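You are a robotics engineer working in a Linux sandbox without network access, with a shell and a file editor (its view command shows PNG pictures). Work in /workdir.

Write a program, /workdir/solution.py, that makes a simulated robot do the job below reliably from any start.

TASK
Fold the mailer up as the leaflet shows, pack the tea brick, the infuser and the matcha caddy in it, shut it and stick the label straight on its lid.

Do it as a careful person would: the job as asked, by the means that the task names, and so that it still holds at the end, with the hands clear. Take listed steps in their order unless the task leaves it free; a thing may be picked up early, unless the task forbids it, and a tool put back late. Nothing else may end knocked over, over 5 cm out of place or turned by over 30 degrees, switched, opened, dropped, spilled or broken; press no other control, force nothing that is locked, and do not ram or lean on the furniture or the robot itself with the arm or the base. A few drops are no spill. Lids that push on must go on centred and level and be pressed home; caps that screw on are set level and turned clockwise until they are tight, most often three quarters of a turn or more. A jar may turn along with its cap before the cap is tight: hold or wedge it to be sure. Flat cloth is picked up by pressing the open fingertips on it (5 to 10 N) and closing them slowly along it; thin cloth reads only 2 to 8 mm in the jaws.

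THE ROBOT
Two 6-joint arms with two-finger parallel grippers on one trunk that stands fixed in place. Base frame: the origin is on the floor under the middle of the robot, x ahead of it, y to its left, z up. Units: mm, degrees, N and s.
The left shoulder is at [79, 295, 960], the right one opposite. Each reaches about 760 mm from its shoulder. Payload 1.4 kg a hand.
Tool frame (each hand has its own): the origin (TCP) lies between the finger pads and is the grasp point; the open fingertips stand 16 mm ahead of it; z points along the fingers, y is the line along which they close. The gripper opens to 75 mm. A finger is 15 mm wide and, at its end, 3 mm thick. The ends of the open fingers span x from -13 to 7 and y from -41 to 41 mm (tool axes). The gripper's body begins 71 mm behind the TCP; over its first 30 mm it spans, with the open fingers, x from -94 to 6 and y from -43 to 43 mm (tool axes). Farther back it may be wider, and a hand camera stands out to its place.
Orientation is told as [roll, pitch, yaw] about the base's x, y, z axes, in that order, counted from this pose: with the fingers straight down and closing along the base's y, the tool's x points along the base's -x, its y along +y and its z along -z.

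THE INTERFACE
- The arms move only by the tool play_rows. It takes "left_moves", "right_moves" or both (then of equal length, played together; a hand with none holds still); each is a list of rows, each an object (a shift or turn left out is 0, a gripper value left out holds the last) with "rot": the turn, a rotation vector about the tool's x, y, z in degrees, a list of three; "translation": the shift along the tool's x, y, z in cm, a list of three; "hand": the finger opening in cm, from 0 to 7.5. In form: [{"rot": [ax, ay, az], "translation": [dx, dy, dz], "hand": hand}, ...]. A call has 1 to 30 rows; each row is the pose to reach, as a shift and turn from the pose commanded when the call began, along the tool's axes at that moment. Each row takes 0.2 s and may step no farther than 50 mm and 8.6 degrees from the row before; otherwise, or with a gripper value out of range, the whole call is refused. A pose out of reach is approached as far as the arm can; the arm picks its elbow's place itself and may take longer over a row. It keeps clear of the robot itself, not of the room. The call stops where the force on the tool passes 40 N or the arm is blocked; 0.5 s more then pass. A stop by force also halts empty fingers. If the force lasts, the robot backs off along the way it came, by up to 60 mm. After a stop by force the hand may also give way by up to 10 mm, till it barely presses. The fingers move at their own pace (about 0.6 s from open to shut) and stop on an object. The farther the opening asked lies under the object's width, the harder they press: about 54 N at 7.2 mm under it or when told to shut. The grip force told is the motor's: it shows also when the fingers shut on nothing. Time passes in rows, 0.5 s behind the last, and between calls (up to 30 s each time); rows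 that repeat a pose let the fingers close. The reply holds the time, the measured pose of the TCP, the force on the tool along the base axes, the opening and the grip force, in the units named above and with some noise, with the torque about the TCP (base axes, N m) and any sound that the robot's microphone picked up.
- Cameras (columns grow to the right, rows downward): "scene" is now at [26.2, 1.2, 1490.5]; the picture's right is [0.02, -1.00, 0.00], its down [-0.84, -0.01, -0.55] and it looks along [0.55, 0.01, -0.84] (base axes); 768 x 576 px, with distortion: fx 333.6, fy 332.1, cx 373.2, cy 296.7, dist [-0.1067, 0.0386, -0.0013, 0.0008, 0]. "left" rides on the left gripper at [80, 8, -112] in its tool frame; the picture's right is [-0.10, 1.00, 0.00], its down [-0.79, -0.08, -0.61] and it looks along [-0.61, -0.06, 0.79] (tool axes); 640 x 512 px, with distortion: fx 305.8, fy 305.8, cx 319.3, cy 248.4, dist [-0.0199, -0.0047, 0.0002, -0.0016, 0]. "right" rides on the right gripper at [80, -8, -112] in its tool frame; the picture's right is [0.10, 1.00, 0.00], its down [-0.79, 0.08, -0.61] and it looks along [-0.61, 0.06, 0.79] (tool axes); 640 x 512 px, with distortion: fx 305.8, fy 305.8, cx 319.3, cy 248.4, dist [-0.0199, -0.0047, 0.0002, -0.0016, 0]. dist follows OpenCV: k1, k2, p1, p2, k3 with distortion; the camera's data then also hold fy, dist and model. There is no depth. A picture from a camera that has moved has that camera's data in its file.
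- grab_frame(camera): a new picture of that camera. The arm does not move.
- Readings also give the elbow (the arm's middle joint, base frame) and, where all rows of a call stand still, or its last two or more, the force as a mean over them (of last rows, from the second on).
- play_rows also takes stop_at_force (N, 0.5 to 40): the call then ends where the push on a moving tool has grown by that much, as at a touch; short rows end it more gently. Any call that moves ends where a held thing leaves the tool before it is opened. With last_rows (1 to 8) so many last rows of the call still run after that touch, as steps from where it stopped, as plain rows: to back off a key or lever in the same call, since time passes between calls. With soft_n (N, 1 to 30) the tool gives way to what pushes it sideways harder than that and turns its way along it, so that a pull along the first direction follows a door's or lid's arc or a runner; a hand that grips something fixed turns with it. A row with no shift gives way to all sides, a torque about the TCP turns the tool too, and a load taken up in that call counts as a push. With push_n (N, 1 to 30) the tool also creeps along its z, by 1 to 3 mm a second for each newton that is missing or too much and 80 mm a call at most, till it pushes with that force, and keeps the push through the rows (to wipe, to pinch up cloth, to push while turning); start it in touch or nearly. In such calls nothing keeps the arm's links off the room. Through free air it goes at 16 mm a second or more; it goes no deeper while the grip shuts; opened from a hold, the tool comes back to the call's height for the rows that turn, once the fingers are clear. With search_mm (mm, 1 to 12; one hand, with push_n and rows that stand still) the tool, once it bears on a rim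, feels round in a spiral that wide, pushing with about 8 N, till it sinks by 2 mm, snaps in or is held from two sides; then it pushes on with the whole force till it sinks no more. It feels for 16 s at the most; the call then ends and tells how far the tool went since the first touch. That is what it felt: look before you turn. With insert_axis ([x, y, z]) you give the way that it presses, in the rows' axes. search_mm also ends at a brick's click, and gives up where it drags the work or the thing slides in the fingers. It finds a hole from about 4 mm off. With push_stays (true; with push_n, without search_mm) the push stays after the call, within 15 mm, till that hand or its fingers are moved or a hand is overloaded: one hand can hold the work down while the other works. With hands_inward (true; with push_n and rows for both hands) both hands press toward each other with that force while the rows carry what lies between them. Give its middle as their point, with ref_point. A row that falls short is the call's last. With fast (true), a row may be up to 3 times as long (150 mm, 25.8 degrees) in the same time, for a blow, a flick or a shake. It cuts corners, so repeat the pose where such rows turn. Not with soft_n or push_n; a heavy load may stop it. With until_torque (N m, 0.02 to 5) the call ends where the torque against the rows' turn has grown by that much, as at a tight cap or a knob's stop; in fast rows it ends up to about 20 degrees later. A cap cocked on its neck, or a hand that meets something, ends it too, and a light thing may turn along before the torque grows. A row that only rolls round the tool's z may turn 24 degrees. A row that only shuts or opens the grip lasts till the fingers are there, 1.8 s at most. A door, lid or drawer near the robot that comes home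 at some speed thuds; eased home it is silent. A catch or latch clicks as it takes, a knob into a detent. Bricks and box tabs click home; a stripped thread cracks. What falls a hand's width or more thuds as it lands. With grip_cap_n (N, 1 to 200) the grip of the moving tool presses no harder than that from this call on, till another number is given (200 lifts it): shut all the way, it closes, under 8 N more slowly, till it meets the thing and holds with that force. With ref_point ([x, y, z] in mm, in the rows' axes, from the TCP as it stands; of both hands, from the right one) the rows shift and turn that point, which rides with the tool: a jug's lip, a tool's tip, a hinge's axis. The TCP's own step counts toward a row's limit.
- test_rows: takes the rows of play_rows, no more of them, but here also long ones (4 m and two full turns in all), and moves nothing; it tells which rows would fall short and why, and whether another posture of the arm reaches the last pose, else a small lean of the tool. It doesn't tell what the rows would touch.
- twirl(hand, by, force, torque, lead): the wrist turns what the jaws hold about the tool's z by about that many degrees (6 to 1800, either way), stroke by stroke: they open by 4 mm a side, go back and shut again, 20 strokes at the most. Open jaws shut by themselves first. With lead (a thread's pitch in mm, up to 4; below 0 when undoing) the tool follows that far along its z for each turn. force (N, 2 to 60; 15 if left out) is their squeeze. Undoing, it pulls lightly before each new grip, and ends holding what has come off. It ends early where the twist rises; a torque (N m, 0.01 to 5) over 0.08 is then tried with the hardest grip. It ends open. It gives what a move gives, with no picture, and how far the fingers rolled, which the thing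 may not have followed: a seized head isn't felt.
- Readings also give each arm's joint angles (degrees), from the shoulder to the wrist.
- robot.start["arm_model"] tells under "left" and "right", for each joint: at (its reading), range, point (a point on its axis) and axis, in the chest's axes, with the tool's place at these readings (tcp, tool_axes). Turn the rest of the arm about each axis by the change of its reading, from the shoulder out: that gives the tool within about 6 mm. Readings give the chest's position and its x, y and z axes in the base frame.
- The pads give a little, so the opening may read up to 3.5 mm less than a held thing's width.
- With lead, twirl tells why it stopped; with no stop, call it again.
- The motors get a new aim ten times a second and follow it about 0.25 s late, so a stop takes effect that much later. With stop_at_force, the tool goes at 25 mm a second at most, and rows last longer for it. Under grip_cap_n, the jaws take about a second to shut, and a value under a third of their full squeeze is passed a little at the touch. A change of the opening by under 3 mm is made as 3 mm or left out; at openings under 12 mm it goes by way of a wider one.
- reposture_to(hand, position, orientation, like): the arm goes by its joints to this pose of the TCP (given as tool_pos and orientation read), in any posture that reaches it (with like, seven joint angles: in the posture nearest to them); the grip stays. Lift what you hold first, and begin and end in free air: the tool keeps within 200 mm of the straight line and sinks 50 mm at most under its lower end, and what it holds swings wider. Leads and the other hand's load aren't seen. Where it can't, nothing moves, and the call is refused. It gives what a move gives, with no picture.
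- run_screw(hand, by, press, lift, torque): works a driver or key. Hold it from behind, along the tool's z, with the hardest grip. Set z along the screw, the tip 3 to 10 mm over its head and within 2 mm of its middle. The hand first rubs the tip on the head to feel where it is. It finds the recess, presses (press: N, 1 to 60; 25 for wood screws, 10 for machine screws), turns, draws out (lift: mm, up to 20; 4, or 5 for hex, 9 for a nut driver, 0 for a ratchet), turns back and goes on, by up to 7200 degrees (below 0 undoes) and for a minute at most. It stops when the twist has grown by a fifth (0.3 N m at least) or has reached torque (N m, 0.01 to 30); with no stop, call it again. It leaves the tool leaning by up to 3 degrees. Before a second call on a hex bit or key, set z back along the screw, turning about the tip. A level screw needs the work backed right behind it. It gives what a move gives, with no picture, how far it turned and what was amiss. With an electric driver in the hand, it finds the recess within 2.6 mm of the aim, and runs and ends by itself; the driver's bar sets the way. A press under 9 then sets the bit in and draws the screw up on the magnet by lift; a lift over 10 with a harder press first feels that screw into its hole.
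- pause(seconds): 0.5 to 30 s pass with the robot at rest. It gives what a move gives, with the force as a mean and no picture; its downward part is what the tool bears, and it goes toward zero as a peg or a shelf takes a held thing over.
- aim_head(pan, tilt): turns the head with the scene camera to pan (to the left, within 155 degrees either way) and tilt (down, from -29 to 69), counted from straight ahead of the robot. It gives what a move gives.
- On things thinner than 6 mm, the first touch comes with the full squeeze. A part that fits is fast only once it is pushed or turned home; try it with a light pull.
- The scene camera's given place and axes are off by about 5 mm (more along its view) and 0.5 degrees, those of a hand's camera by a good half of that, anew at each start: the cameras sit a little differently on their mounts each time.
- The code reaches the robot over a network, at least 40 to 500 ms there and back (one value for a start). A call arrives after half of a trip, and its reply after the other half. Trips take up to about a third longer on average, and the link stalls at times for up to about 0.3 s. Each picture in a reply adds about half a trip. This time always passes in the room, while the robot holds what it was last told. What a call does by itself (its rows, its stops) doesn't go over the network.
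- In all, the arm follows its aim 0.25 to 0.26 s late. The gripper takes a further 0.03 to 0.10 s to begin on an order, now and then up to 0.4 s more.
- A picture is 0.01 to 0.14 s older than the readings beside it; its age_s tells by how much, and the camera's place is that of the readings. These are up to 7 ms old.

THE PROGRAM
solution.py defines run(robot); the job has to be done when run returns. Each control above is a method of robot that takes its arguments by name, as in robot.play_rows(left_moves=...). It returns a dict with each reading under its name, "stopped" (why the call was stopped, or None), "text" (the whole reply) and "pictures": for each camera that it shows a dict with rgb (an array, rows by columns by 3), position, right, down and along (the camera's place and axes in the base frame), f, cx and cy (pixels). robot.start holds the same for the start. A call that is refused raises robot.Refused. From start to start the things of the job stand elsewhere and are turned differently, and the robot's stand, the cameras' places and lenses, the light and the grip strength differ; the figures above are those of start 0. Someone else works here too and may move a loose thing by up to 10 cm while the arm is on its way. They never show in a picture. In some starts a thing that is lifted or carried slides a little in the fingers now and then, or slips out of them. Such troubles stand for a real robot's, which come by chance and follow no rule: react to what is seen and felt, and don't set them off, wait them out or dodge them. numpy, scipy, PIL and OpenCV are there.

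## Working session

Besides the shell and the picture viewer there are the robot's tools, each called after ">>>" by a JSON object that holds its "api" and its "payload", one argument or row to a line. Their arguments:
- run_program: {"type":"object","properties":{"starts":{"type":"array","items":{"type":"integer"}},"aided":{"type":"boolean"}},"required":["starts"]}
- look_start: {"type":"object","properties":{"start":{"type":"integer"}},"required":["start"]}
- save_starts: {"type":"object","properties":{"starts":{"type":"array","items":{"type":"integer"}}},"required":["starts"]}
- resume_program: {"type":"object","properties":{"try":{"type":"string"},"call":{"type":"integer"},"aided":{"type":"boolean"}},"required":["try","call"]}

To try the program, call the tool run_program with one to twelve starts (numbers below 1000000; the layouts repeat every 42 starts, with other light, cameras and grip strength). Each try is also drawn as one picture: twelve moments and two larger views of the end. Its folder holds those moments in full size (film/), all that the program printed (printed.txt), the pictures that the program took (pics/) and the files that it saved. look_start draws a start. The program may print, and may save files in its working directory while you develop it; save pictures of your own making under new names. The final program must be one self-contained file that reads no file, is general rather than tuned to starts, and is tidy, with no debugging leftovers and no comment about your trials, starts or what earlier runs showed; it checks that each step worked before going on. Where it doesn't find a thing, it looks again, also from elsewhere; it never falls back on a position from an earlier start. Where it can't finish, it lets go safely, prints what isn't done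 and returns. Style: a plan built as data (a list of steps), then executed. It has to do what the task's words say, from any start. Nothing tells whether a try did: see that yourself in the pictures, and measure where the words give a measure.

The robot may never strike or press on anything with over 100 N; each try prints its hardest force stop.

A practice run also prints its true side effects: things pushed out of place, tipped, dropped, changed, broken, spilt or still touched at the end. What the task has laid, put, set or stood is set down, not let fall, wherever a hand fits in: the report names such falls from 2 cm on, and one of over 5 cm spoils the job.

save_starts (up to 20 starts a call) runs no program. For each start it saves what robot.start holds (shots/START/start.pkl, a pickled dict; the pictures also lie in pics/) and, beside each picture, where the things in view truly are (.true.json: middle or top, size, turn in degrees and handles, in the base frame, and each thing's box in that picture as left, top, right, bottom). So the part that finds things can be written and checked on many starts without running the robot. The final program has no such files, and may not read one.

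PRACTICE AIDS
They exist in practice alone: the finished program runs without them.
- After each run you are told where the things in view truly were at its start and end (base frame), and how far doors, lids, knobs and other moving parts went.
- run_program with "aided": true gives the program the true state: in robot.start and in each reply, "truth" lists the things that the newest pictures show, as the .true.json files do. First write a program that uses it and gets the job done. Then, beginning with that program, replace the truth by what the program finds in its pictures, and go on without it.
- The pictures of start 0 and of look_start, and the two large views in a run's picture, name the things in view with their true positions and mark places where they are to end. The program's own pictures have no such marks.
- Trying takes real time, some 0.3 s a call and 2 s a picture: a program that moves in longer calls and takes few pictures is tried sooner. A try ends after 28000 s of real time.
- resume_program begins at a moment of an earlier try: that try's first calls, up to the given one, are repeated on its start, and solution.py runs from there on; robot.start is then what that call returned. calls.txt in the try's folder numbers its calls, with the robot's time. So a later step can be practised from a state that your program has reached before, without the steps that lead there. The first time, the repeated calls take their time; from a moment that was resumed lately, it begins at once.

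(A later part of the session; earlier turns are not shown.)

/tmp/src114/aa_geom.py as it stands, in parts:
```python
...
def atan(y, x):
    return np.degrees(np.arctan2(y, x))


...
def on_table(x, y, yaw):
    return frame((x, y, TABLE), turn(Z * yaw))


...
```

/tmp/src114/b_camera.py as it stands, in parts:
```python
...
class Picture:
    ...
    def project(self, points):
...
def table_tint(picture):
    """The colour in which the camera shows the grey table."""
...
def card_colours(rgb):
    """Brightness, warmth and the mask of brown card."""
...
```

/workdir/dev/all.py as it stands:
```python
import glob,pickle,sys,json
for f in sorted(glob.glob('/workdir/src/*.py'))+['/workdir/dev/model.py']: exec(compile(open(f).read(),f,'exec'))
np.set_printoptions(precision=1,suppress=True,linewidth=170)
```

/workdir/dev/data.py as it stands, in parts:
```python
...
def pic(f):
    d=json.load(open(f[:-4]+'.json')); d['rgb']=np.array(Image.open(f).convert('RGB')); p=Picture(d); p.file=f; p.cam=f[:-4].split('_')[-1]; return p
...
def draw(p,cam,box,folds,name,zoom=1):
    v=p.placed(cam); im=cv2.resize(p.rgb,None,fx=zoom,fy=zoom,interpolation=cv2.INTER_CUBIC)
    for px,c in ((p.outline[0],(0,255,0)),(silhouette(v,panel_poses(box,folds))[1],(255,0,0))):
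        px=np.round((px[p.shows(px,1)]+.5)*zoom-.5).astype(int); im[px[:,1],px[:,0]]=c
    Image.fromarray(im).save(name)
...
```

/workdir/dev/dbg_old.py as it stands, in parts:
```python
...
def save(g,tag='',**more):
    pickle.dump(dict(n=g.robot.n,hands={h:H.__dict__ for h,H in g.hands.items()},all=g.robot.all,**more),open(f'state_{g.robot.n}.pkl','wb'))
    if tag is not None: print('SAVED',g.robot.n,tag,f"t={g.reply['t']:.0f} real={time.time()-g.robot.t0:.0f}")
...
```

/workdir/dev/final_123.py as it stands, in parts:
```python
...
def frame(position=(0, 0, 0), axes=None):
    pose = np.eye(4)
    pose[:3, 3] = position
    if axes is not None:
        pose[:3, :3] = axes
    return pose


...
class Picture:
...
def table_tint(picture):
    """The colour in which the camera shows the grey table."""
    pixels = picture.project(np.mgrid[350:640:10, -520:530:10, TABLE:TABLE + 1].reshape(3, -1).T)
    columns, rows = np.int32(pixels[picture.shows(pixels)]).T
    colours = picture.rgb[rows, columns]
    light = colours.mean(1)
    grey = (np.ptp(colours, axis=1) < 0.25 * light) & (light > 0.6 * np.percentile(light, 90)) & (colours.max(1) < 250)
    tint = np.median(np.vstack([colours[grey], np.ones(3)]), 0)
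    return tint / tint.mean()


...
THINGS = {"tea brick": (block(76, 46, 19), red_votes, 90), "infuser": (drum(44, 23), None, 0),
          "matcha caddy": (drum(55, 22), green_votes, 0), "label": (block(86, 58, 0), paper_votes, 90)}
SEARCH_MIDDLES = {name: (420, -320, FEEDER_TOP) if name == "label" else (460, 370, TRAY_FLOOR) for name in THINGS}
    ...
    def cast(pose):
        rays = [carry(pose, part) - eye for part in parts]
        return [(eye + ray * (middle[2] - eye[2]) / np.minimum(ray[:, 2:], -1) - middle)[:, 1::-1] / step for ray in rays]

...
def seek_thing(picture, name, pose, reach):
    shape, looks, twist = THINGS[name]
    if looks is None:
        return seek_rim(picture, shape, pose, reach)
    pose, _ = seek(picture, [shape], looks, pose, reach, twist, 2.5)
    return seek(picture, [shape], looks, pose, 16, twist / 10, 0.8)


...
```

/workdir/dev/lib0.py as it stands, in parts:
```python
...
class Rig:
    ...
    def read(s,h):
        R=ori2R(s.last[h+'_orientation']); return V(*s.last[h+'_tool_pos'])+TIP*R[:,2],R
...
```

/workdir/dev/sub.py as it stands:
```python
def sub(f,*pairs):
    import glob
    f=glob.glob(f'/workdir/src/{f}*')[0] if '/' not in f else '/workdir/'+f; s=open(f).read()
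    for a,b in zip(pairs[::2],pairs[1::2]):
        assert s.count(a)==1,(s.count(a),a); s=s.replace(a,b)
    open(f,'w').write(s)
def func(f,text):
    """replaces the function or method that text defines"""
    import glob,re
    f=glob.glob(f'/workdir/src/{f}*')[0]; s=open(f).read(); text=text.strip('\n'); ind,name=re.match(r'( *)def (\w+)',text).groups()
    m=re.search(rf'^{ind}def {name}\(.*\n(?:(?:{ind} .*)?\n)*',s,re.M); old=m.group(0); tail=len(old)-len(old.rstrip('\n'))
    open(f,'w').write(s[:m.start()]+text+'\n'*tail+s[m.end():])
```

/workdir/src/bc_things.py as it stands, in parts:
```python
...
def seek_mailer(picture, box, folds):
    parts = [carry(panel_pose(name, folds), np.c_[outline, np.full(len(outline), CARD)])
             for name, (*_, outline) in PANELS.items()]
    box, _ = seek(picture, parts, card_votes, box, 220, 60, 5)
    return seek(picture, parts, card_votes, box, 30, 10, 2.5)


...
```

```bash
cd /workdir; cat src/e_job.py; cat src/z_plan.py
```

```text
# ---------------------------------------------------------------- what the robot knows, and its basic moves

MIRRORS = {"left": np.eye(4), "right": np.diag([1.0, -1.0, 1.0, 1.0])}


def lean(back, out, spin):
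    """Axes of the left hand: it leans toward the lid and to the left; spin turns its camera from the front to the left."""
    return turn((-out, back, 0)) @ turn(-Z * spin) @ FINGERS_DOWN


def to(point, axes, finger=0, **more):
    """A waypoint in the mailer's frame; the tip of a finger that far along the closing line goes to the point."""
    return At(frame(point, axes) @ frame((-2, -finger, 0)), **more)


WATCH = to((-10, 200, 125), lean(-8, 35, 70), grip=75)
HEAD_AIMS = [(0, 58), (20, 53), (-20, 53), (0, 66)]


class Job:
    """Paths are written for the left hand in the mailer's frame; the right hand takes their mirror image."""

    def __init__(self, rig):
        self.rig = rig
        self.hands = rig.hands
        self.box = on_table(400, 0, 0)
        self.folds = {}
        self.expected = {}
        self.locked = set()
        self.places = {}
        self.room = {}
        self.taken = {}

    def placed(self, hand, at, base=None):
        base = (self.box if base is None else base) @ MIRRORS[hand]
        at = copy.copy(at)
        if at.pose is not None:
            at.pose = base @ at.pose @ MIRRORS[hand]
        if at.push is not None:
            at.push = base[:3, :3] @ at.push
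        return at

    def move(self, hand, path, other=None, base=None, **options):
        paths = {hand: path, OTHER[hand]: other} if other else {hand: path}
        self.rig.move({name: [self.placed(name, at, base) for at in some] for name, some in paths.items()}, **options)

    def local(self, hand, pose):
        return MIRRORS[hand] @ inverse(self.box) @ pose @ MIRRORS[hand]

    def shifted(self, hand, shift, **more):
        return At(frame(shift) @ self.local(hand, self.hands[hand].goal), **more)

    def braced(self, hand, path, **options):
        """The other hand, which holds the mailer down, takes up the level part of the push."""
        down = self.hands[OTHER[hand]].push * Z
        bracing = [At() if at.push is None else At(push=down + np.clip(at.push * (-0.7, 0.7, 0), -4, 4)) for at in path]
        self.move(hand, path, bracing, **options)

    def steer(self, hand, path):
        """Pushes along a path, learning from each lag what force the card takes."""
        arm, extra, last = self.hands[hand], np.zeros(3), path[0].push
        for at in path:
            extra, last = Rotation.align_vectors([at.push], [last])[0].apply(extra), at.push
            for _ in range(3):
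                self.braced(hand, [At(at.pose, at.grip, at.push + extra)], speed=50)
                lag, levers = gap(arm.goal, arm.pose)[:3], arm_levers(hand, arm.angles)
                more = 0.7 * np.linalg.solve(1000 * levers / JOINT_STIFFNESS @ levers.T + np.eye(3), lag)
                extra += more @ (self.box @ MIRRORS[hand])[:3, :3] / max(1, np.linalg.norm(more) / 2.5)
                if np.linalg.norm(lag) < 6:
                    break

    def bear(self, hand, way, travel):
        """Pushes harder and harder till the fingers have gone that far, then lets the crease settle."""
        arm, way = self.hands[hand], self.placed(hand, At(push=way)).push
        start = arm.pose
        for _ in range(12):
            self.rig.move({hand: [At(push=arm.push + 2 * way)]})
            if gap(arm.pose, start)[:3] @ way > travel or np.linalg.norm(arm.force) > 31:
                break
        self.rig.move({hand: [At(push=arm.push - 4 * way), At(rows=22)]})

    def hold(self, hand, point, axes, force):
        self.move(hand, [to((point[0] - 45, max(point[1], 170), 110), axes @ turn(-Z * 8), grip=0, speed=220),
                         to((point[0] - 12, point[1] + 15, 70), axes), to((*point, 12), axes),
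                         to((*point, CARD), axes, speed=25), At(push=-force * Z)])

    def let_go(self, hand):
        self.move(hand, [At(push=0, rows=4), self.shifted(hand, (-12, 15, 70)), self.shifted(hand, (-45, 100, 110))])

    def stand_back(self):
        self.rig.move({hand: [At(frame((270, s * 480, 940), FINGERS_DOWN), 75)] for hand, s in SIDE.items()}, speed=220)

    def between_things(self, y, left, right):
        """The y nearest to the wished one that leaves so much room to the goods and to the feeder."""
        low, high = self.room["right"] + right, self.room["left"] - left
        return np.clip(y, low, high) if low < high else (2 * low + high) / 3

    def sight(self, cameras=HANDS):
        """Measures where the mailer lies and how its creases stand: as expected, as they were, or in between."""
        pictures = [self.rig.look(camera) for camera in ("scene", *cameras)]
        before = {**dict.fromkeys(self.expected, 0), **self.folds}
        spreads = {"box": (15, 15, 6), **{name: 12 for name in before if name not in self.locked}}
        spreads.update({picture: (1, 1, 1, 0.25, 0.25, 0.25) for picture in pictures})
        fits = []
        for share in (1, 0.5, 0) if self.expected else (0,):
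            folds = {name: angle + share * (self.expected.get(name, angle) - angle) for name, angle in before.items()}
            found, _, shares = fit_mailer(pictures, self.box, folds, spreads)
            fits.append((found["support"] * (1 + 0.005 * share), np.mean(shares), found))
        _, fitting, found = max(fits, key=lambda fit: fit[0])
        require(fitting > 0.5, "the mailer does not look as it should")
        self.box, self.folds, self.expected = found["box"], {name: found[name] for name in before}, {}

    def search(self, name, seeker, least):
        """Looks over the table, turning the head elsewhere if need be. Returns a place and the picture that shows it."""
        self.stand_back()
        for aim in HEAD_AIMS:
            self.rig.turn_head(*aim)
            picture = self.rig.look("scene")
            self.rig.turn_head(*HEAD_AIMS[0])
            place, score = seeker(picture)
            if score > least:
                return place, picture
        raise Trouble(f"the {name} is not in sight")

    def search_mailer(self, least):
        self.box, picture = self.search("mailer", lambda seen: seek_mailer(seen, on_table(400, 0, 0), self.folds), least)
        return picture

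    def search_thing(self, name, reach):
        self.places[name], _ = self.search(name, lambda seen: seek_thing(seen, name, frame(SEARCH_MIDDLES[name]), reach), 0.3)

    def inspect(self):
        """Looks at the mailer from both sides; if it is not where it was, looks for it."""
        watch = [WATCH, At()]
        for again in (True, False):
            self.move("left", watch, watch, on_table(410, np.clip(self.box[1, 3], -120, 160), 0), speed=220)
            with contextlib.suppress(Trouble if again else ()):
                return self.sight()
            self.search_mailer(0.3)

    def find(self, hand, name):
        """Looks at a thing from close by; if it is not there, looks over the whole table first."""
        for _ in range(3):
            place = self.places[name][:3, 3]
            out = place * (1, 1, 0) - (60, 300 * SIDE[hand], 0)
            too_far = max(np.linalg.norm(out) - 540, 0)
            view = frame(place - too_far * unit(out) + 100 * Z, turn(Z * atan(out[1], out[0])) @ lean(-25, 0, 0))
            self.rig.move({hand: [At(view, 75), At()]}, speed=220)
            self.places[name], score = seek_thing(self.rig.look(hand), name, frame(place), 50)
            if score < 0.5:
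                self.search_thing(name, 330)
            elif np.linalg.norm(self.places[name][:3, 3] - place) < 25:
                return self.places[name]
        raise Trouble(f"the {name} cannot be made out from close by")

    def withdraw(self):
        """After trouble: stops pushing, puts back what is still held, and draws both hands up and away."""
        self.rig.move({hand: [At(push=0)] for hand in HANDS})
        for hand, arm in self.hands.items():
            origin = self.taken.pop(hand, None)
            if origin is not None and (arm.grip == 0 or arm.opening > arm.grip + 1):
                self.rig.move({hand: [arm.raised(arm.goal, 90 * Z), arm.raised(origin, 90 * Z), At(origin, speed=60)]})
            self.rig.move({hand: [At(grip=arm.opening + 14)]}, grip_cap_n=200)
        for hand, arm in self.hands.items():
            away = vec(-10, 30 * SIDE[hand], max(TABLE + 130 - arm.goal[2, 3], 40))
            self.rig.move({hand: [arm.raised(arm.goal, away)]}, speed=80)
        self.stand_back()


# ---------------------------------------------------------------- the plan


def folded(least):
    """A check: each of these creases is seen to stand at its angle or beyond."""
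    def check(job, *_):
        job.inspect()
        return all(job.folds.get(name, 0) / angle >= 1 for name, angle in least.items())

    return check


# Each step: what it is for, what does it, what tells that it is done, and the details given to both.
PLAN = [
    ("find the things", survey, is_surveyed),
    ("slide the blank within reach", bring_in_reach, is_in_reach),
    *((f"calibrate the {hand} arm", calibrate, is_calibrated, hand) for hand in HANDS),
    ("prise the front wall off the table", prise_front, folded({"front": 15})),
    ("lift the lid off the table", lift_lid, folded({"back": 30})),
    ("fold the front wall up", crease_front, folded({"front": 60})),
    ("fold the back wall up", crease_back, folded({"back": 87})),
    *((f"roll the {hand} wall over its ears", fold_side, is_locked, hand) for hand in HANDS),
    ("lean the lid back", lean_lid_back, folded({"lid": -10})),
    *((f"pack the {name}", pack, is_packed, name) for name in GOODS),
    *((f"fold the {hand} wing", fold_wing, folded({f"{hand} wing": 83}), hand) for hand in HANDS[::-1]),
    ("fold the tuck flap", fold_tuck, folded({"tuck": 48})),
    ("lead the wings inside the walls", wings_in, folded({"lid": 27, "left wing": 78, "right wing": 78})),
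    ("lead the tuck flap behind the front wall", tuck_in, folded({"lid": 62})),
    ("press the lid home", press_lid, folded({"lid": 87})),
    ("stick the label on", stick_label, is_labelled),
]
ATTEMPTS = 5


def carry_out(job, title, action, check, *details):
    """Tries a step till its check passes, backing off after each trouble. Tells whether it worked."""
    def guarded(function):
        try:
            return function(job, *details)
        except troubles as trouble:
            print(f"Trouble trying to {title}: {trouble}")
        for _ in range(ATTEMPTS):
            with contextlib.suppress(*troubles):
                return job.withdraw()

    troubles = Trouble, job.rig.robot.Refused, ValueError
    for _ in range(ATTEMPTS):
        guarded(action)
        if guarded(check):
            return True
    return False


def run(robot):
    job = Job(Rig(robot))
    left_over = list(itertools.dropwhile(lambda step: carry_out(job, *step), PLAN))
    if left_over:
        print("Not done:", "; ".join(title for title, *_ in left_over))
    else:
        print("The mailer is packed, shut and labelled.")
```

```bash
cd /workdir; cat src/bc_things.py; grep -n "def survey" -A32 src/f_fold.py; grep -n "tint" src/*.py; grep -n "search_mailer" src/*.py; nproc
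cat > /tmp/a.py <<'E'
exec(open('/workdir/dev/data.py').read())
p0=pic('/workdir/runs/123_start215/pics/000_scene.png'); print('tint0',table_tint(p0)*100)
for n in ('003','005','008','011'):
    p=pic(f'/workdir/runs/123_start215/pics/{n}_scene.png'); t=table_tint(p); p.rgb/=t
    b,s=seek_mailer(p,on_table(400,0,0),{}); print(n,t*100,b[:3,3],atan(b[1,0],b[0,0]),s)
    if n=='003':
        draw(p,p.pose,b,{},'/tmp/d.png',2)
E
python /tmp/a.py
```

```text
# ---------------------------------------------------------------- seeing the other things

TRAY_FLOOR, FEEDER_TOP = 746.0, 815.0


def block(length, width, height):
    return np.array([(a * length / 2, b * width / 2, z) for a in (-1, 1) for b in (-1, 1) for z in (0, height)])


def drum(width, height):
    return np.array([(cos(a) * width / 2, sin(a) * width / 2, z) for a in range(0, 360, 15) for z in (0, height)])


def disc(width):
    return cv2.getStructuringElement(cv2.MORPH_ELLIPSE, (2 * int(width / 2) + 1,) * 2)


def closed(image, width):
    return cv2.morphologyEx(np.float32(image), cv2.MORPH_CLOSE, disc(width))


def filled(mask, width):
    """Joins the parts of a mask that lie near each other, and fills each group's hull."""
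    mask = np.uint8(closed(mask, width))
    for contour in cv2.findContours(mask, cv2.RETR_EXTERNAL, cv2.CHAIN_APPROX_SIMPLE)[0]:
        cv2.fillConvexPoly(mask, cv2.convexHull(contour), 1)
    return mask


def votes(mask, rgb):
    """+1 on the thing, -1 on what is light beside it, 0 where something dark may hide it."""
    return np.where(mask, 1, np.where(rgb[..., 0] > 0.45 * np.percentile(rgb[..., 0], 90), -1, 0))


def card_votes(rgb, step):
    return votes(card_colours(rgb)[2], rgb)


def red_votes(rgb, step):
    red, green, blue = cv2.split(rgb)
    return votes(filled((red > 1.2 * green + 8) & (green - blue < 0.2 * (red - blue)), 20 / step), rgb)


def green_votes(rgb, step):
    red, green, blue = cv2.split(rgb)
    return votes(filled((green > 1.08 * red + 2) & (green > 1.15 * blue + 4), 10 / step), rgb)


def paper_votes(rgb, step):
    blue = closed(rgb[..., 2], 9 / step)
    return np.where(blue > 0, np.clip(8 * (blue / np.percentile(blue, 97) - 0.66), -1, 1), 0)


# name: its shape, its colour if it has one, how far it may be turned before it looks the same
THINGS = {"tea brick": (block(76, 46, 19), red_votes, 90), "infuser": (drum(44, 23), None, 0),
          "matcha caddy": (drum(55, 22), green_votes, 0), "label": (block(86, 58, 0), paper_votes, 90)}
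SEARCH_MIDDLES = {name: (420, -320, FEEDER_TOP) if name == "label" else (460, 370, TRAY_FLOOR) for name in THINGS}
FEEDER = block(118, 120, TABLE - FEEDER_TOP) + 40 * X


def chart(picture, middle, half, step):
    """The picture as seen from above, on a level square grid; rows go along x."""
    ticks = step * np.arange(-half, half + 1)
    pixels = picture.project(middle + np.stack(np.meshgrid(ticks, ticks, [0], indexing="ij"), -1)[:, :, 0])
    return cv2.remap(picture.rgb, np.float32(pixels), None, cv2.INTER_LINEAR)


def seek(picture, parts, looks, pose, reach, twist, step):
    """Slides and turns a thing of convex parts to where it fits best. Returns that pose and a score of up to 1."""
    eye, middle = picture.pose[:3, 3], carry(pose, np.vstack(parts).mean(0))

    def cast(pose):
        rays = [carry(pose, part) - eye for part in parts]
        return [(eye + ray * (middle[2] - eye[2]) / np.minimum(ray[:, 2:], -1) - middle)[:, 1::-1] / step for ray in rays]

    half, spare = int(np.linalg.norm(np.vstack(cast(pose)), axis=1).max() + 20 / step), int(reach / step)
    ground = np.float32(looks(chart(picture, middle, half + spare, step), step))
    fits = []
    for yaw in np.linspace(-twist, twist, 21 if twist else 1):
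        turned, inside = pose @ frame(axes=turn(Z * yaw)), np.zeros((2 * half + 1,) * 2, np.float32)
        for corners in cast(turned):
            cv2.fillConvexPoly(inside, cv2.convexHull(np.int32(16 * (corners + half))), 1, shift=4)
        stamp = 2 * inside - cv2.dilate(inside, disc(20 / step))
        _, score, _, (column, row) = cv2.minMaxLoc(cv2.matchTemplate(ground, stamp / np.abs(stamp).sum(), cv2.TM_CCORR))
        fits.append((frame(step * vec(row - spare, column - spare, 0)) @ turned, score))
    return max(fits, key=lambda fit: fit[1])


def seek_rim(picture, shape, pose, reach):
    """Bare steel looks like what it mirrors, so it is told by the round edge of its grey top. Answers as seek does."""
    radius, height = shape[:, 0].max() - 0.8, shape[:, 2].max()
    ticks = np.arange(-int(radius) - 4, int(radius) + 5)
    spokes = ticks[:, None] + 1j * ticks
    rim, top = np.exp(2j * np.angle(spokes) - (abs(spokes) - radius)**2 / 2), abs(spokes) < radius - 3
    stamp = np.dstack([rim.real, rim.imag, top]) / (abs(rim).sum(), abs(rim).sum(), -top.sum())
    rgb = cv2.GaussianBlur(chart(picture, carry(pose, height * Z), ticks[-1] + reach, 1), (0, 0), 1)
    along, across = np.gradient(np.log(rgb + 20), axis=(0, 1))
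    edges = ((along + 1j * across)**2).mean(2) / ((along**2 + across**2).mean(2) + 0.005**2)
    ground = np.dstack([edges.real, edges.imag, np.ptp(rgb, axis=2) > 0.2 * rgb.mean(2) + 5])
    _, score, _, (column, row) = cv2.minMaxLoc(cv2.matchTemplate(np.float32(ground), np.float32(stamp), cv2.TM_CCORR))
    return frame(vec(row - reach, column - reach, 0)) @ pose, 2 * score - 0.8


def seek_thing(picture, name, pose, reach):
    shape, looks, twist = THINGS[name]
    if looks is None:
        return seek_rim(picture, shape, pose, reach)
    pose, _ = seek(picture, [shape], looks, pose, reach, twist, 2.5)
    return seek(picture, [shape], looks, pose, 16, twist / 10, 0.8)


def seek_mailer(picture, box, folds):
    parts = [carry(panel_pose(name, folds), np.c_[outline, np.full(len(outline), CARD)])
             for name, (*_, outline) in PANELS.items()]
    box, _ = seek(picture, parts, card_votes, box, 220, 60, 5)
    return seek(picture, parts, card_votes, box, 30, 10, 2.5)


def table_depth(picture):
    """From where to where along x the table is free: its front edge, and the leaflet's foot under its brown drawings."""
    rgb, ticks = chart(picture, vec(550, 0, TABLE), 100, 4), np.arange(150, 951, 4)
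    blue = np.percentile(rgb[..., 2], 70, axis=1)
    labels, _ = ndimage.label(closed(card_colours(rgb)[2], 5))
    drawings = (labels > 0) & (labels != 1 + np.bincount(labels.ravel())[1:].argmax())
    behind = ticks[(drawings.sum(1) > 8) & (ticks > 550)]
    return ticks[np.argmax(blue > 0.75 * np.median(blue))], min(behind, default=950) - 35
10:def survey(job):
11-    """Finds the flat blank and the things around it with the head's camera."""
12-    scene = job.search_mailer(0.7)
13-    found, _, _ = fit_mailer([scene], job.box, {}, {"box": (10, 10, 3), scene: (5, 5, 8, 0.5, 0.5, 0.5)})
14-    job.rig.head_error = job.rig.head_error @ inverse(scene.pose) @ found[scene]
15-    job.box, scene.pose = found["box"], found[scene]
16-    for hand in HANDS:
17-        job.rig.look(hand)  # a camera's first picture sets its white balance
18-    for name in THINGS:
19-        job.search_thing(name, 230)
20-    job.room = dict(zip(("front", "rear"), table_depth(scene)), left=min(job.places[name][1, 3] for name in GOODS),
21-                    right=carry(job.places["label"], FEEDER)[:, 1].max())
22-
23-
24-def is_surveyed(job):
25-    return bool(job.room)
26-
27-
28-def work_place(job):
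29-    """While the blank is flat it has to fit between the table's edge and the leaflet, and leave the hand room to prise."""
30-    x, y = min(np.clip(job.room["front"] + 122, 422, 436), job.room["rear"] - 272), job.between_things(-25, 290, 240)
31-    if job.folds.get("back", 0) >= 25:
32-        return on_table(np.interp(y, (20, 105), (429, 414)), y, 20)
33-    if job.folds.get("front", 0) >= 15:
34-        return on_table(x, y, 20)
35-    return on_table(max(x, 350), y, np.interp(x, (315, 343), (35, 20)))
36-
37-
38-def is_in_reach(job):
39-    return (np.abs(gap(job.box, work_place(job))) < (9, 16, 1, 1, 1, 4.5)).all()
40-
41-
42-def slide_blank(job, target):
src/b_camera.py:45:def table_tint(picture):
src/b_camera.py:52:    tint = np.median(np.vstack([colours[grey], np.ones(3)]), 0)
src/b_camera.py:53:    return tint / tint.mean()
src/c_rig.py:163:        self.tints = {}
src/c_rig.py:238:        if camera not in self.tints:
src/c_rig.py:239:            self.tints[camera] = table_tint(picture)
src/c_rig.py:240:        picture.rgb /= self.tints[camera]
src/e_job.py:127:    def search_mailer(self, least):
src/e_job.py:141:            self.search_mailer(0.3)
src/f_fold.py:12:    scene = job.search_mailer(0.7)
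2
tint0 [ 87.7 103.5 108.8]
003 [102.1 105.7  92.2] [ 150. -230.  740.] -14.0 -0.36341574788093567Traceback (most recent call last):
    typemode, rawmode, color_modes = _fromarray_typemap[typekey]
                                     ~~~~~~~~~~~~~~~~~~^^^^^^^^^
KeyError: ((1, 1, 3), '<f4')

The above exception was the direct cause of the following exception:

Traceback (most recent call last):
  File "/tmp/a.py", line 7, in <module>
    draw(p,p.pose,b,{},'/tmp/d.png',2)
    ~~~~^^^^^^^^^^^^^^^^^^^^^^^^^^^^^^
  File "<string>", line 27, in draw
TypeError: Cannot handle this data type: (1, 1, 3), <f4
```

View /tmp/d.png

```text
The path /tmp/d.png does not exist. Please provide a valid path.
```

```bash
cd /workdir; sed -n 230,250p src/c_rig.py
cat > /tmp/a.py <<'E'
exec(open('/workdir/dev/data.py').read())
ims=[]
for n in ('000','003'):
    p=pic(f'/workdir/runs/123_start215/pics/{n}_scene.png'); t=table_tint(p); raw=p.rgb.copy(); p.rgb/=t
    for q in ((350,100,741),(400,50,741),(600,-250,740),(500,250,740),(350,-130,740)):
        c,r=np.int32(p.project(q)); print(n,q,raw[r-2:r+3,c-2:c+3].mean((0,1)),p.rgb[r-2:r+3,c-2:c+3].mean((0,1)))
    m=card_colours(p.rgb)[2]
    ims.append(np.hstack([raw,np.dstack([m*255]*3)]))
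Image.fromarray(np.uint8(np.clip(np.vstack(ims),0,255))).save('/tmp/d.png')
E
python /tmp/a.py
```

```text
        picture = Picture(self.robot.grab_frame(camera=camera)["pictures"][camera])
        if camera in HANDS:
            hand = self.hands[camera]
            if hand.mount is None:
                hand.mount = inverse(hand.reading) @ picture.pose
            picture.pose = hand.camera_at(hand.settled)
        else:
            picture.pose = picture.pose @ self.head_error
        if camera not in self.tints:
            self.tints[camera] = table_tint(picture)
        picture.rgb /= self.tints[camera]
        return picture
000 (350, 100, 741) [127.4 130.5 110.8] [145.2 126.1 101.9]
000 (400, 50, 741) [60.7 66.6 63.5] [69.2 64.4 58.4]
000 (600, -250, 740) [148.7 178.9 203.3] [169.5 172.9 186.9]
000 (500, 250, 740) [155.4 190.4 201.6] [177.1 183.9 185.4]
000 (350, -130, 740) [128.1 158.4 168.6] [146.1 153.1 155. ]
003 (350, 100, 741) [142.2 146.5 124.8] [139.3 138.7 135.4]
003 (400, 50, 741) [140.8 145.2 122.2] [137.9 137.4 132.5]
003 (600, -250, 740) [145.7 179.6 191.5] [142.7 170.  207.7]
003 (500, 250, 740) [155.7 190.2 201.3] [152.4 180.  218.3]
003 (350, -130, 740) [150.7 185.7 197.9] [147.6 175.7 214.6]
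```

View /tmp/d.png

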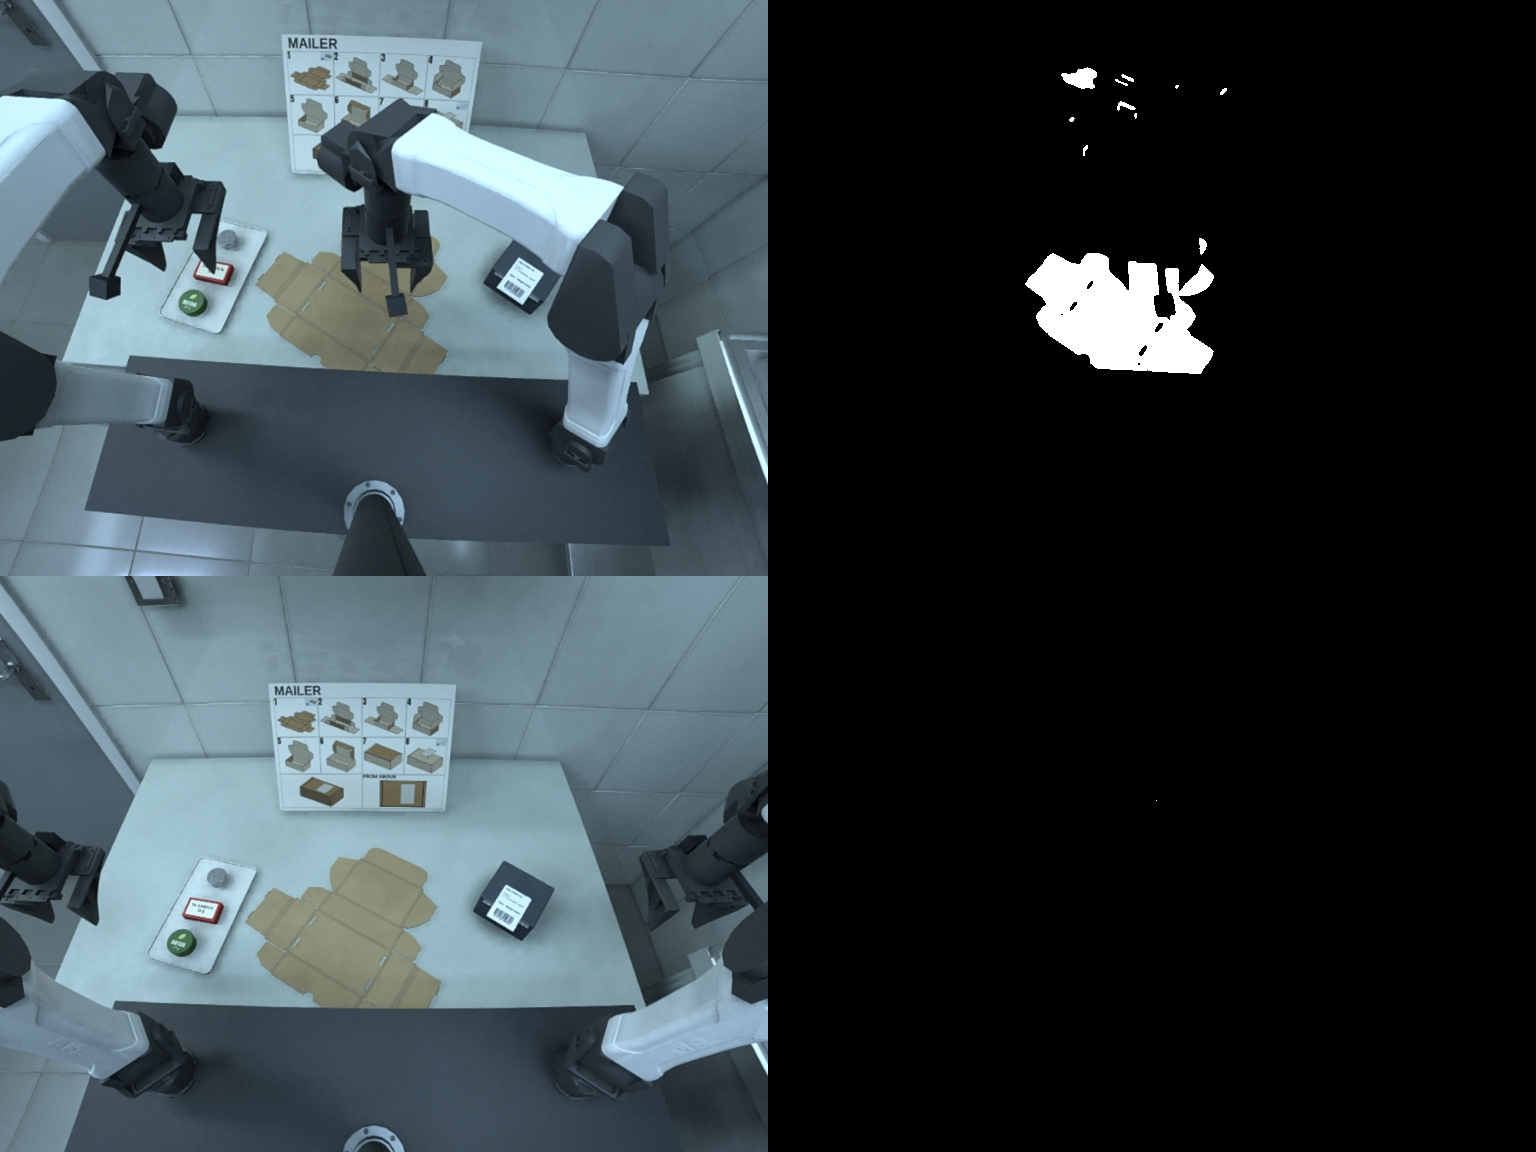

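```bash
cd /workdir; cat > /tmp/e.py <<'E'
exec(open('/workdir/dev/sub.py').read())
sub('b_camera','''    """The colour in which the camera shows the grey table."""''','''    """The colour in which the camera shows the grey table, which is lighter than what lies on it."""''',
'''    grey = (np.ptp(colours, axis=1) < 0.25 * light) & (light > 0.6 * np.percentile(light, 90)) & (colours.max(1) < 250)
    tint = np.median(np.vstack([colours[grey], np.ones(3)]), 0)
''','''    cast = np.median(colours[light >= np.percentile(light, 60)], 0) + 1
    grey = (np.ptp(colours * cast.mean() / cast, axis=1) < 0.25 * light) & (light > 0.6 * np.percentile(light, 90))
    tint = np.median(np.vstack([colours[grey & (colours.max(1) < 250)], cast]), 0)
''')
E
python /tmp/e.py; cat > /tmp/a.py <<'E'
exec(open('/workdir/dev/data.py').read())
O={}; exec(open('/workdir/dev/final_123.py').read(),O)
n=0
for d in sorted(glob.glob('/workdir/runs/*_start*')):
    if int(d.split('/')[-1].split('_')[0]) not in (107,114,117,120,123): continue
    for cam in ('scene','left','right'):
        fs=sorted([f for f in glob.glob(f'{d}/pics/*_{cam}.png') if '/000_' not in f],key=lambda f:int(f.split('/')[-1].split('_')[0]))
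        if not fs: fs=[f'{d}/pics/000_{cam}.png']
        if not os.path.exists(fs[0]): continue
        p=pic(fs[0]); a,b=O['table_tint'](p),table_tint(p); n+=1
        if abs(a-b).max()>0.006 or np.ptp(b)>0.2:
            s=''
            if cam=='scene':
                p.rgb/=b; s=[round(seek_mailer(p,on_table(400,0,0),{})[1],2)]+[round(seek_thing(p,k,frame(SEARCH_MIDDLES[k]),230)[1],2) for k in THINGS]
            print(fs[0][14:],a*100,b*100,s)
print(n)
E
time python /tmp/a.py
```

```text
117_start37/pics/005_right.png [100.7 102.6  96.7] [101.3 102.5  96.1] 
123_start215/pics/003_scene.png [102.1 105.7  92.2] [ 85.2 104.3 110.5] [0.9, 0.95, 0.58, 0.83, 0.94]
174
real	0m5.599s
user	0m5.280s
sys	0m0.254s
```

```bash
cd /workdir; cat src/*.py > solution.py; cp solution.py dev/final_124.py; diff dev/final_123.py solution.py; python -c "import solution"
```

```text
230c230
<     """The colour in which the camera shows the grey table."""
---
>     """The colour in which the camera shows the grey table, which is lighter than what lies on it."""
235,236c235,237
<     grey = (np.ptp(colours, axis=1) < 0.25 * light) & (light > 0.6 * np.percentile(light, 90)) & (colours.max(1) < 250)
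<     tint = np.median(np.vstack([colours[grey], np.ones(3)]), 0)
---
>     cast = np.median(colours[light >= np.percentile(light, 60)], 0) + 1
>     grey = (np.ptp(colours * cast.mean() / cast, axis=1) < 0.25 * light) & (light > 0.6 * np.percentile(light, 90))
>     tint = np.median(np.vstack([colours[grey & (colours.max(1) < 250)], cast]), 0)
```

>>> {"api": "run_program", "payload": {
  "starts": [215,220,221,222,223,224,225,226,227,228,229]
}}

```text
start 215: the program ran to its end; ended at 761 s after 350 calls; force stops 0; side effects: none; picture: runs/124_start215/film.png
truly, at the start (base frame, mm): mailer middle [302.0, 72.0, 741.0], turned -120.0 degrees; tea brick middle [383.0, 369.0, 755.0], turned -99.0 degrees; mailer inside top [305.0, 70.0, 743.0], turned -120.0 degrees; infuser middle [465.0, 354.0, 757.0], turned -103.0 degrees; matcha caddy middle [307.0, 396.0, 757.0], turned -103.0 degrees; label middle [368.0, -267.0, 815.0], turned -126.0 degrees; mailer right outer wall middle [241.0, -32.0, 741.0], turned to -0.0 degrees (shut 90.0, open 0.0); mailer right wall top middle [225.0, -59.0, 741.0], turned to 0.0 degrees (shut 90.0, open 0.0); mailer right back ear middle [315.0, -68.0, 741.0], turned to 0.0 degrees (shut 90.0, open 0.0); mailer right front ear middle [174.0, 15.0, 741.0], turned to -0.0 degrees (shut 90.0, open 0.0); mailer back wall middle [374.0, 30.0, 741.0], turned to -0.0 degrees (shut 90.0, open 0.0); mailer right inner wall middle [210.0, -85.0, 741.0], turned to 0.0 degrees (shut 90.0, open 0.0); mailer front wall middle [231.0, 114.0, 741.0], turned to 0.0 degrees (shut 90.0, open 0.0); mailer right lid wing middle [393.0, -99.0, 741.0], turned to 0.0 degrees (shut 90.0, open 0.0); mailer lid middle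 [444.0, -11.0, 741.0], turned to -0.0 degrees (shut 90.0, open 0.0); mailer left front ear middle [289.0, 212.0, 741.0], turned to -0.0 degrees (shut 90.0, open 0.0)
truly, at the end (base frame, mm): mailer middle [396.0, 26.0, 741.0], turned -90.0 degrees; label middle [395.0, 6.0, 796.0], turned -90.0 degrees; mailer left wall top middle [396.0, 116.0, 797.0], turned to 80.5 degrees (shut 90.0, open 0.0); mailer right wall top middle [397.0, -64.0, 797.0], turned to 80.8 degrees (shut 90.0, open 0.0); label feeder middle [400.0, -290.0, 777.0], turned -126.0 degrees; mailer left outer wall middle [396.0, 120.0, 769.0], turned to 89.6 degrees (shut 90.0, open 0.0); mailer right outer wall middle [397.0, -67.0, 769.0], turned to 89.6 degrees (shut 90.0, open 0.0); mailer left inner wall middle [396.0, 113.0, 771.0], turned to 98.7 degrees (shut 90.0, open 0.0); mailer right inner wall middle [397.0, -60.0, 771.0], turned to 98.4 degrees (shut 90.0, open 0.0); order tray middle [389.0, 372.0, 744.0], turned -103.0 degrees; mailer lid middle [397.0, 26.0, 794.0], turned to 91.4 degrees (shut 90.0, open 0.0); mailer back wall middle [451.0, 27.0, 769.0], turned to 91.0 degrees (shut 90.0, open 0.0); mailer front wall middle [340.0, 26.0, 769.0], turned to 89.4 degrees (shut 90.0, open 0.0); mailer leaflet middle [772.0, 32.0, 873.0], turned -90.0 degrees
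truly, parts that move: mailer right outer wall turns from 90 (shut) to 0 (open) degrees: -0 at the start, -0.1 to 90 on the way, 89.6 at the end; mailer right wall top turns from 90 (shut) to 0 (open) degrees: 0 at the start, 0 to 98.3 on the way, 80.8 at the end; mailer right back ear turns from 90 (shut) to 0 (open) degrees: 0 at the start, -74.1 to 156.1 on the way, 89.5 at the end; mailer right front ear turns from 90 (shut) to 0 (open) degrees: -0 at the start, -7.3 to 153.5 on the way, 89.5 at the end; mailer back wall turns from 90 (shut) to 0 (open) degrees: -0 at the start, -0.6 to 161 on the way, 91 at the end; mailer right inner wall turns from 90 (shut) to 0 (open) degrees: 0 at the start, 0 to 106.4 on the way, 98.4 at the end; mailer front wall turns from 90 (shut) to 0 (open) degrees: 0 at the start, 0 to 139.3 on the way, 89.4 at the end; mailer right lid wing turns from 90 (shut) to 0 (open) degrees: 0 at the start, 0 to 160.4 on the way, 93.8 at the end
The mailer is packed, shut and labelled.

start 220: the program ran to its end; ended at 733 s after 359 calls; force stops 0; side effects: none; picture: runs/124_start220/film.png
truly, at the start (base frame, mm): mailer middle [396.0, -19.0, 741.0], turned -105.0 degrees; tea brick middle [434.0, 379.0, 755.0], turned -179.0 degrees; mailer inside top [400.0, -20.0, 743.0], turned -105.0 degrees; infuser middle [434.0, 296.0, 757.0], turned 177.0 degrees; matcha caddy middle [447.0, 459.0, 757.0], turned 177.0 degrees; label middle [397.0, -332.0, 815.0], turned -65.0 degrees; mailer right front ear middle [288.0, -109.0, 741.0], turned to -0.0 degrees (shut 90.0, open 0.0); mailer front wall middle [316.0, 1.0, 741.0], turned to 0.0 degrees (shut 90.0, open 0.0); mailer right outer wall middle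 [366.0, -136.0, 741.0], turned to -0.0 degrees (shut 90.0, open 0.0); mailer right wall top middle [358.0, -166.0, 741.0], turned to 0.0 degrees (shut 90.0, open 0.0); mailer right inner wall middle [350.0, -196.0, 741.0], turned to 0.0 degrees (shut 90.0, open 0.0); mailer left front ear middle [346.0, 112.0, 741.0], turned to -0.0 degrees (shut 90.0, open 0.0); mailer right back ear middle [446.0, -150.0, 741.0], turned to 0.0 degrees (shut 90.0, open 0.0); mailer back wall middle [477.0, -40.0, 741.0], turned to -0.0 degrees (shut 90.0, open 0.0); mailer left outer wall middle [426.0, 98.0, 741.0], turned to -0.0 degrees (shut 90.0, open 0.0); mailer left wall top middle [434.0, 128.0, 741.0], turned to 0.0 degrees (shut 90.0, open 0.0)
truly, at the end (base frame, mm): mailer middle [394.0, 18.0, 741.0], turned -90.0 degrees; label middle [395.0, -5.0, 796.0], turned -90.0 degrees; mailer left wall top middle [394.0, 109.0, 797.0], turned to 82.0 degrees (shut 90.0, open 0.0); mailer right wall top middle [394.0, -72.0, 797.0], turned to 80.5 degrees (shut 90.0, open 0.0); mailer left outer wall middle [394.0, 112.0, 769.0], turned to 89.5 degrees (shut 90.0, open 0.0); mailer right outer wall middle [394.0, -75.0, 769.0], turned to 89.6 degrees (shut 90.0, open 0.0); mailer left inner wall middle [394.0, 105.0, 770.0], turned to 97.2 degrees (shut 90.0, open 0.0); mailer right inner wall middle [394.0, -68.0, 771.0], turned to 98.7 degrees (shut 90.0, open 0.0); label feeder middle [434.0, -315.0, 777.0], turned -65.0 degrees; order tray middle [438.0, 374.0, 744.0], turned 177.0 degrees; mailer lid middle [395.0, 18.0, 794.0], turned to 91.5 degrees (shut 90.0, open 0.0); mailer back wall middle [449.0, 18.0, 769.0], turned to 91.0 degrees (shut 90.0, open 0.0);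 mailer front wall middle [338.0, 18.0, 769.0], turned to 89.5 degrees (shut 90.0, open 0.0)
truly, parts that move: mailer right front ear turns from 90 (shut) to 0 (open) degrees: -0 at the start, -6.5 to 154.1 on the way, 89.5 at the end; mailer front wall turns from 90 (shut) to 0 (open) degrees: 0 at the start, 0 to 138.5 on the way, 89.5 at the end; mailer right outer wall turns from 90 (shut) to 0 (open) degrees: -0 at the start, -0.1 to 90.3 on the way, 89.6 at the end; mailer right wall top turns from 90 (shut) to 0 (open) degrees: 0 at the start, 0 to 98.3 on the way, 80.5 at the end; mailer right inner wall turns from 90 (shut) to 0 (open) degrees: 0 at the start, 0 to 112.7 on the way, 98.7 at the end; mailer left front ear turns from 90 (shut) to 0 (open) degrees: -0 at the start, -6.5 to 154.7 on the way, 89.5 at the end; mailer right back ear turns from 90 (shut) to 0 (open) degrees: 0 at the start, -73.2 to 156.9 on the way, 89.5 at the end; mailer back wall turns from 90 (shut) to 0 (open) degrees: -0 at the start, -0.6 to 160.8 on the way, 91 at the end
The mailer is packed, shut and labelled.

start 221: the program ran to its end; ended at 745 s after 363 calls; force stops 0; side effects: none; picture: runs/124_start221/film.png
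truly, at the start (base frame, mm): mailer middle [457.0, 84.0, 741.0], turned -101.0 degrees; tea brick middle [494.0, 425.0, 755.0], turned 72.0 degrees; mailer inside top [461.0, 83.0, 743.0], turned -101.0 degrees; infuser middle [415.0, 452.0, 757.0], turned 68.0 degrees; matcha caddy middle [565.0, 387.0, 757.0], turned 68.0 degrees; label middle [473.0, -270.0, 815.0], turned -89.0 degrees; mailer right front ear middle [356.0, -13.0, 741.0], turned to -0.0 degrees (shut 90.0, open 0.0); mailer right wall top middle [429.0, -65.0, 741.0], turned to 0.0 degrees (shut 90.0, open 0.0); mailer right outer wall middle [435.0, -35.0, 741.0], turned to -0.0 degrees (shut 90.0, open 0.0); mailer right inner wall middle [423.0, -95.0, 741.0], turned to 0.0 degrees (shut 90.0, open 0.0); mailer front wall middle [376.0, 99.0, 741.0], turned to 0.0 degrees (shut 90.0, open 0.0); mailer left front ear middle [399.0, 211.0, 741.0], turned to -0.0 degrees (shut 90.0, open 0.0); mailer right back ear middle [516.0, -44.0, 741.0], turned to 0.0 degrees (shut 90.0, open 0.0); mailer left inner wall middle [492.0, 263.0, 741.0], turned to 0.0 degrees (shut 90.0, open 0.0); mailer left wall top middle [486.0, 233.0, 741.0], turned to 0.0 degrees (shut 90.0, open 0.0); order tray middle [488.0, 423.0, 744.0], turned 68.0 degrees
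truly, at the end (base frame, mm): mailer middle [381.0, 24.0, 741.0], turned -90.0 degrees; label middle [377.0, 5.0, 796.0], turned -90.0 degrees; mailer left wall top middle [380.0, 114.0, 797.0], turned to 80.4 degrees (shut 90.0, open 0.0); mailer right wall top middle [381.0, -66.0, 797.0], turned to 80.4 degrees (shut 90.0, open 0.0); mailer left outer wall middle [380.0, 118.0, 769.0], turned to 89.6 degrees (shut 90.0, open 0.0); mailer right outer wall middle [382.0, -69.0, 769.0], turned to 89.6 degrees (shut 90.0, open 0.0); mailer left inner wall middle [381.0, 110.0, 771.0], turned to 98.7 degrees (shut 90.0, open 0.0); mailer right inner wall middle [381.0, -62.0, 771.0], turned to 98.8 degrees (shut 90.0, open 0.0); label feeder middle [513.0, -269.0, 777.0], turned -89.0 degrees; mailer lid middle [382.0, 24.0, 794.0], turned to 91.5 degrees (shut 90.0, open 0.0); mailer back wall middle [436.0, 24.0, 769.0], turned to 91.0 degrees (shut 90.0, open 0.0); mailer front wall middle [325.0, 24.0, 769.0], turned to 89.4 degrees (shut 90.0, open 0.0); order tray middle [488.0, 423.0, 744.0], turned 68.0 degrees
truly, parts that move: mailer right front ear turns from 90 (shut) to 0 (open) degrees: -0 at the start, -4.8 to 154.2 on the way, 89.5 at the end; mailer right wall top turns from 90 (shut) to 0 (open) degrees: 0 at the start, 0 to 98.4 on the way, 80.4 at the end; mailer right outer wall turns from 90 (shut) to 0 (open) degrees: -0 at the start, -0.1 to 90.1 on the way, 89.6 at the end; mailer right inner wall turns from 90 (shut) to 0 (open) degrees: 0 at the start, 0 to 111.2 on the way, 98.8 at the end; mailer front wall turns from 90 (shut) to 0 (open) degrees: 0 at the start, 0 to 137.4 on the way, 89.4 at the end; mailer left front ear turns from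 90 (shut) to 0 (open) degrees: -0 at the start, -4.8 to 153.6 on the way, 89.5 at the end; mailer right back ear turns from 90 (shut) to 0 (open) degrees: 0 at the start, -73 to 157.3 on the way, 89.5 at the end; mailer left inner wall turns from 90 (shut) to 0 (open) degrees: 0 at the start, 0 to 110.7 on the way, 98.7 at the end
Trouble trying to prise the front wall off the table: stopped in row 12 (left hand): the held thing left the tool; the commanded pose is now the measured one
The mailer is packed, shut and labelled.

start 222: the program ran to its end; ended at 756 s after 349 calls; force stops 0; side effects: none; picture: runs/124_start222/film.png
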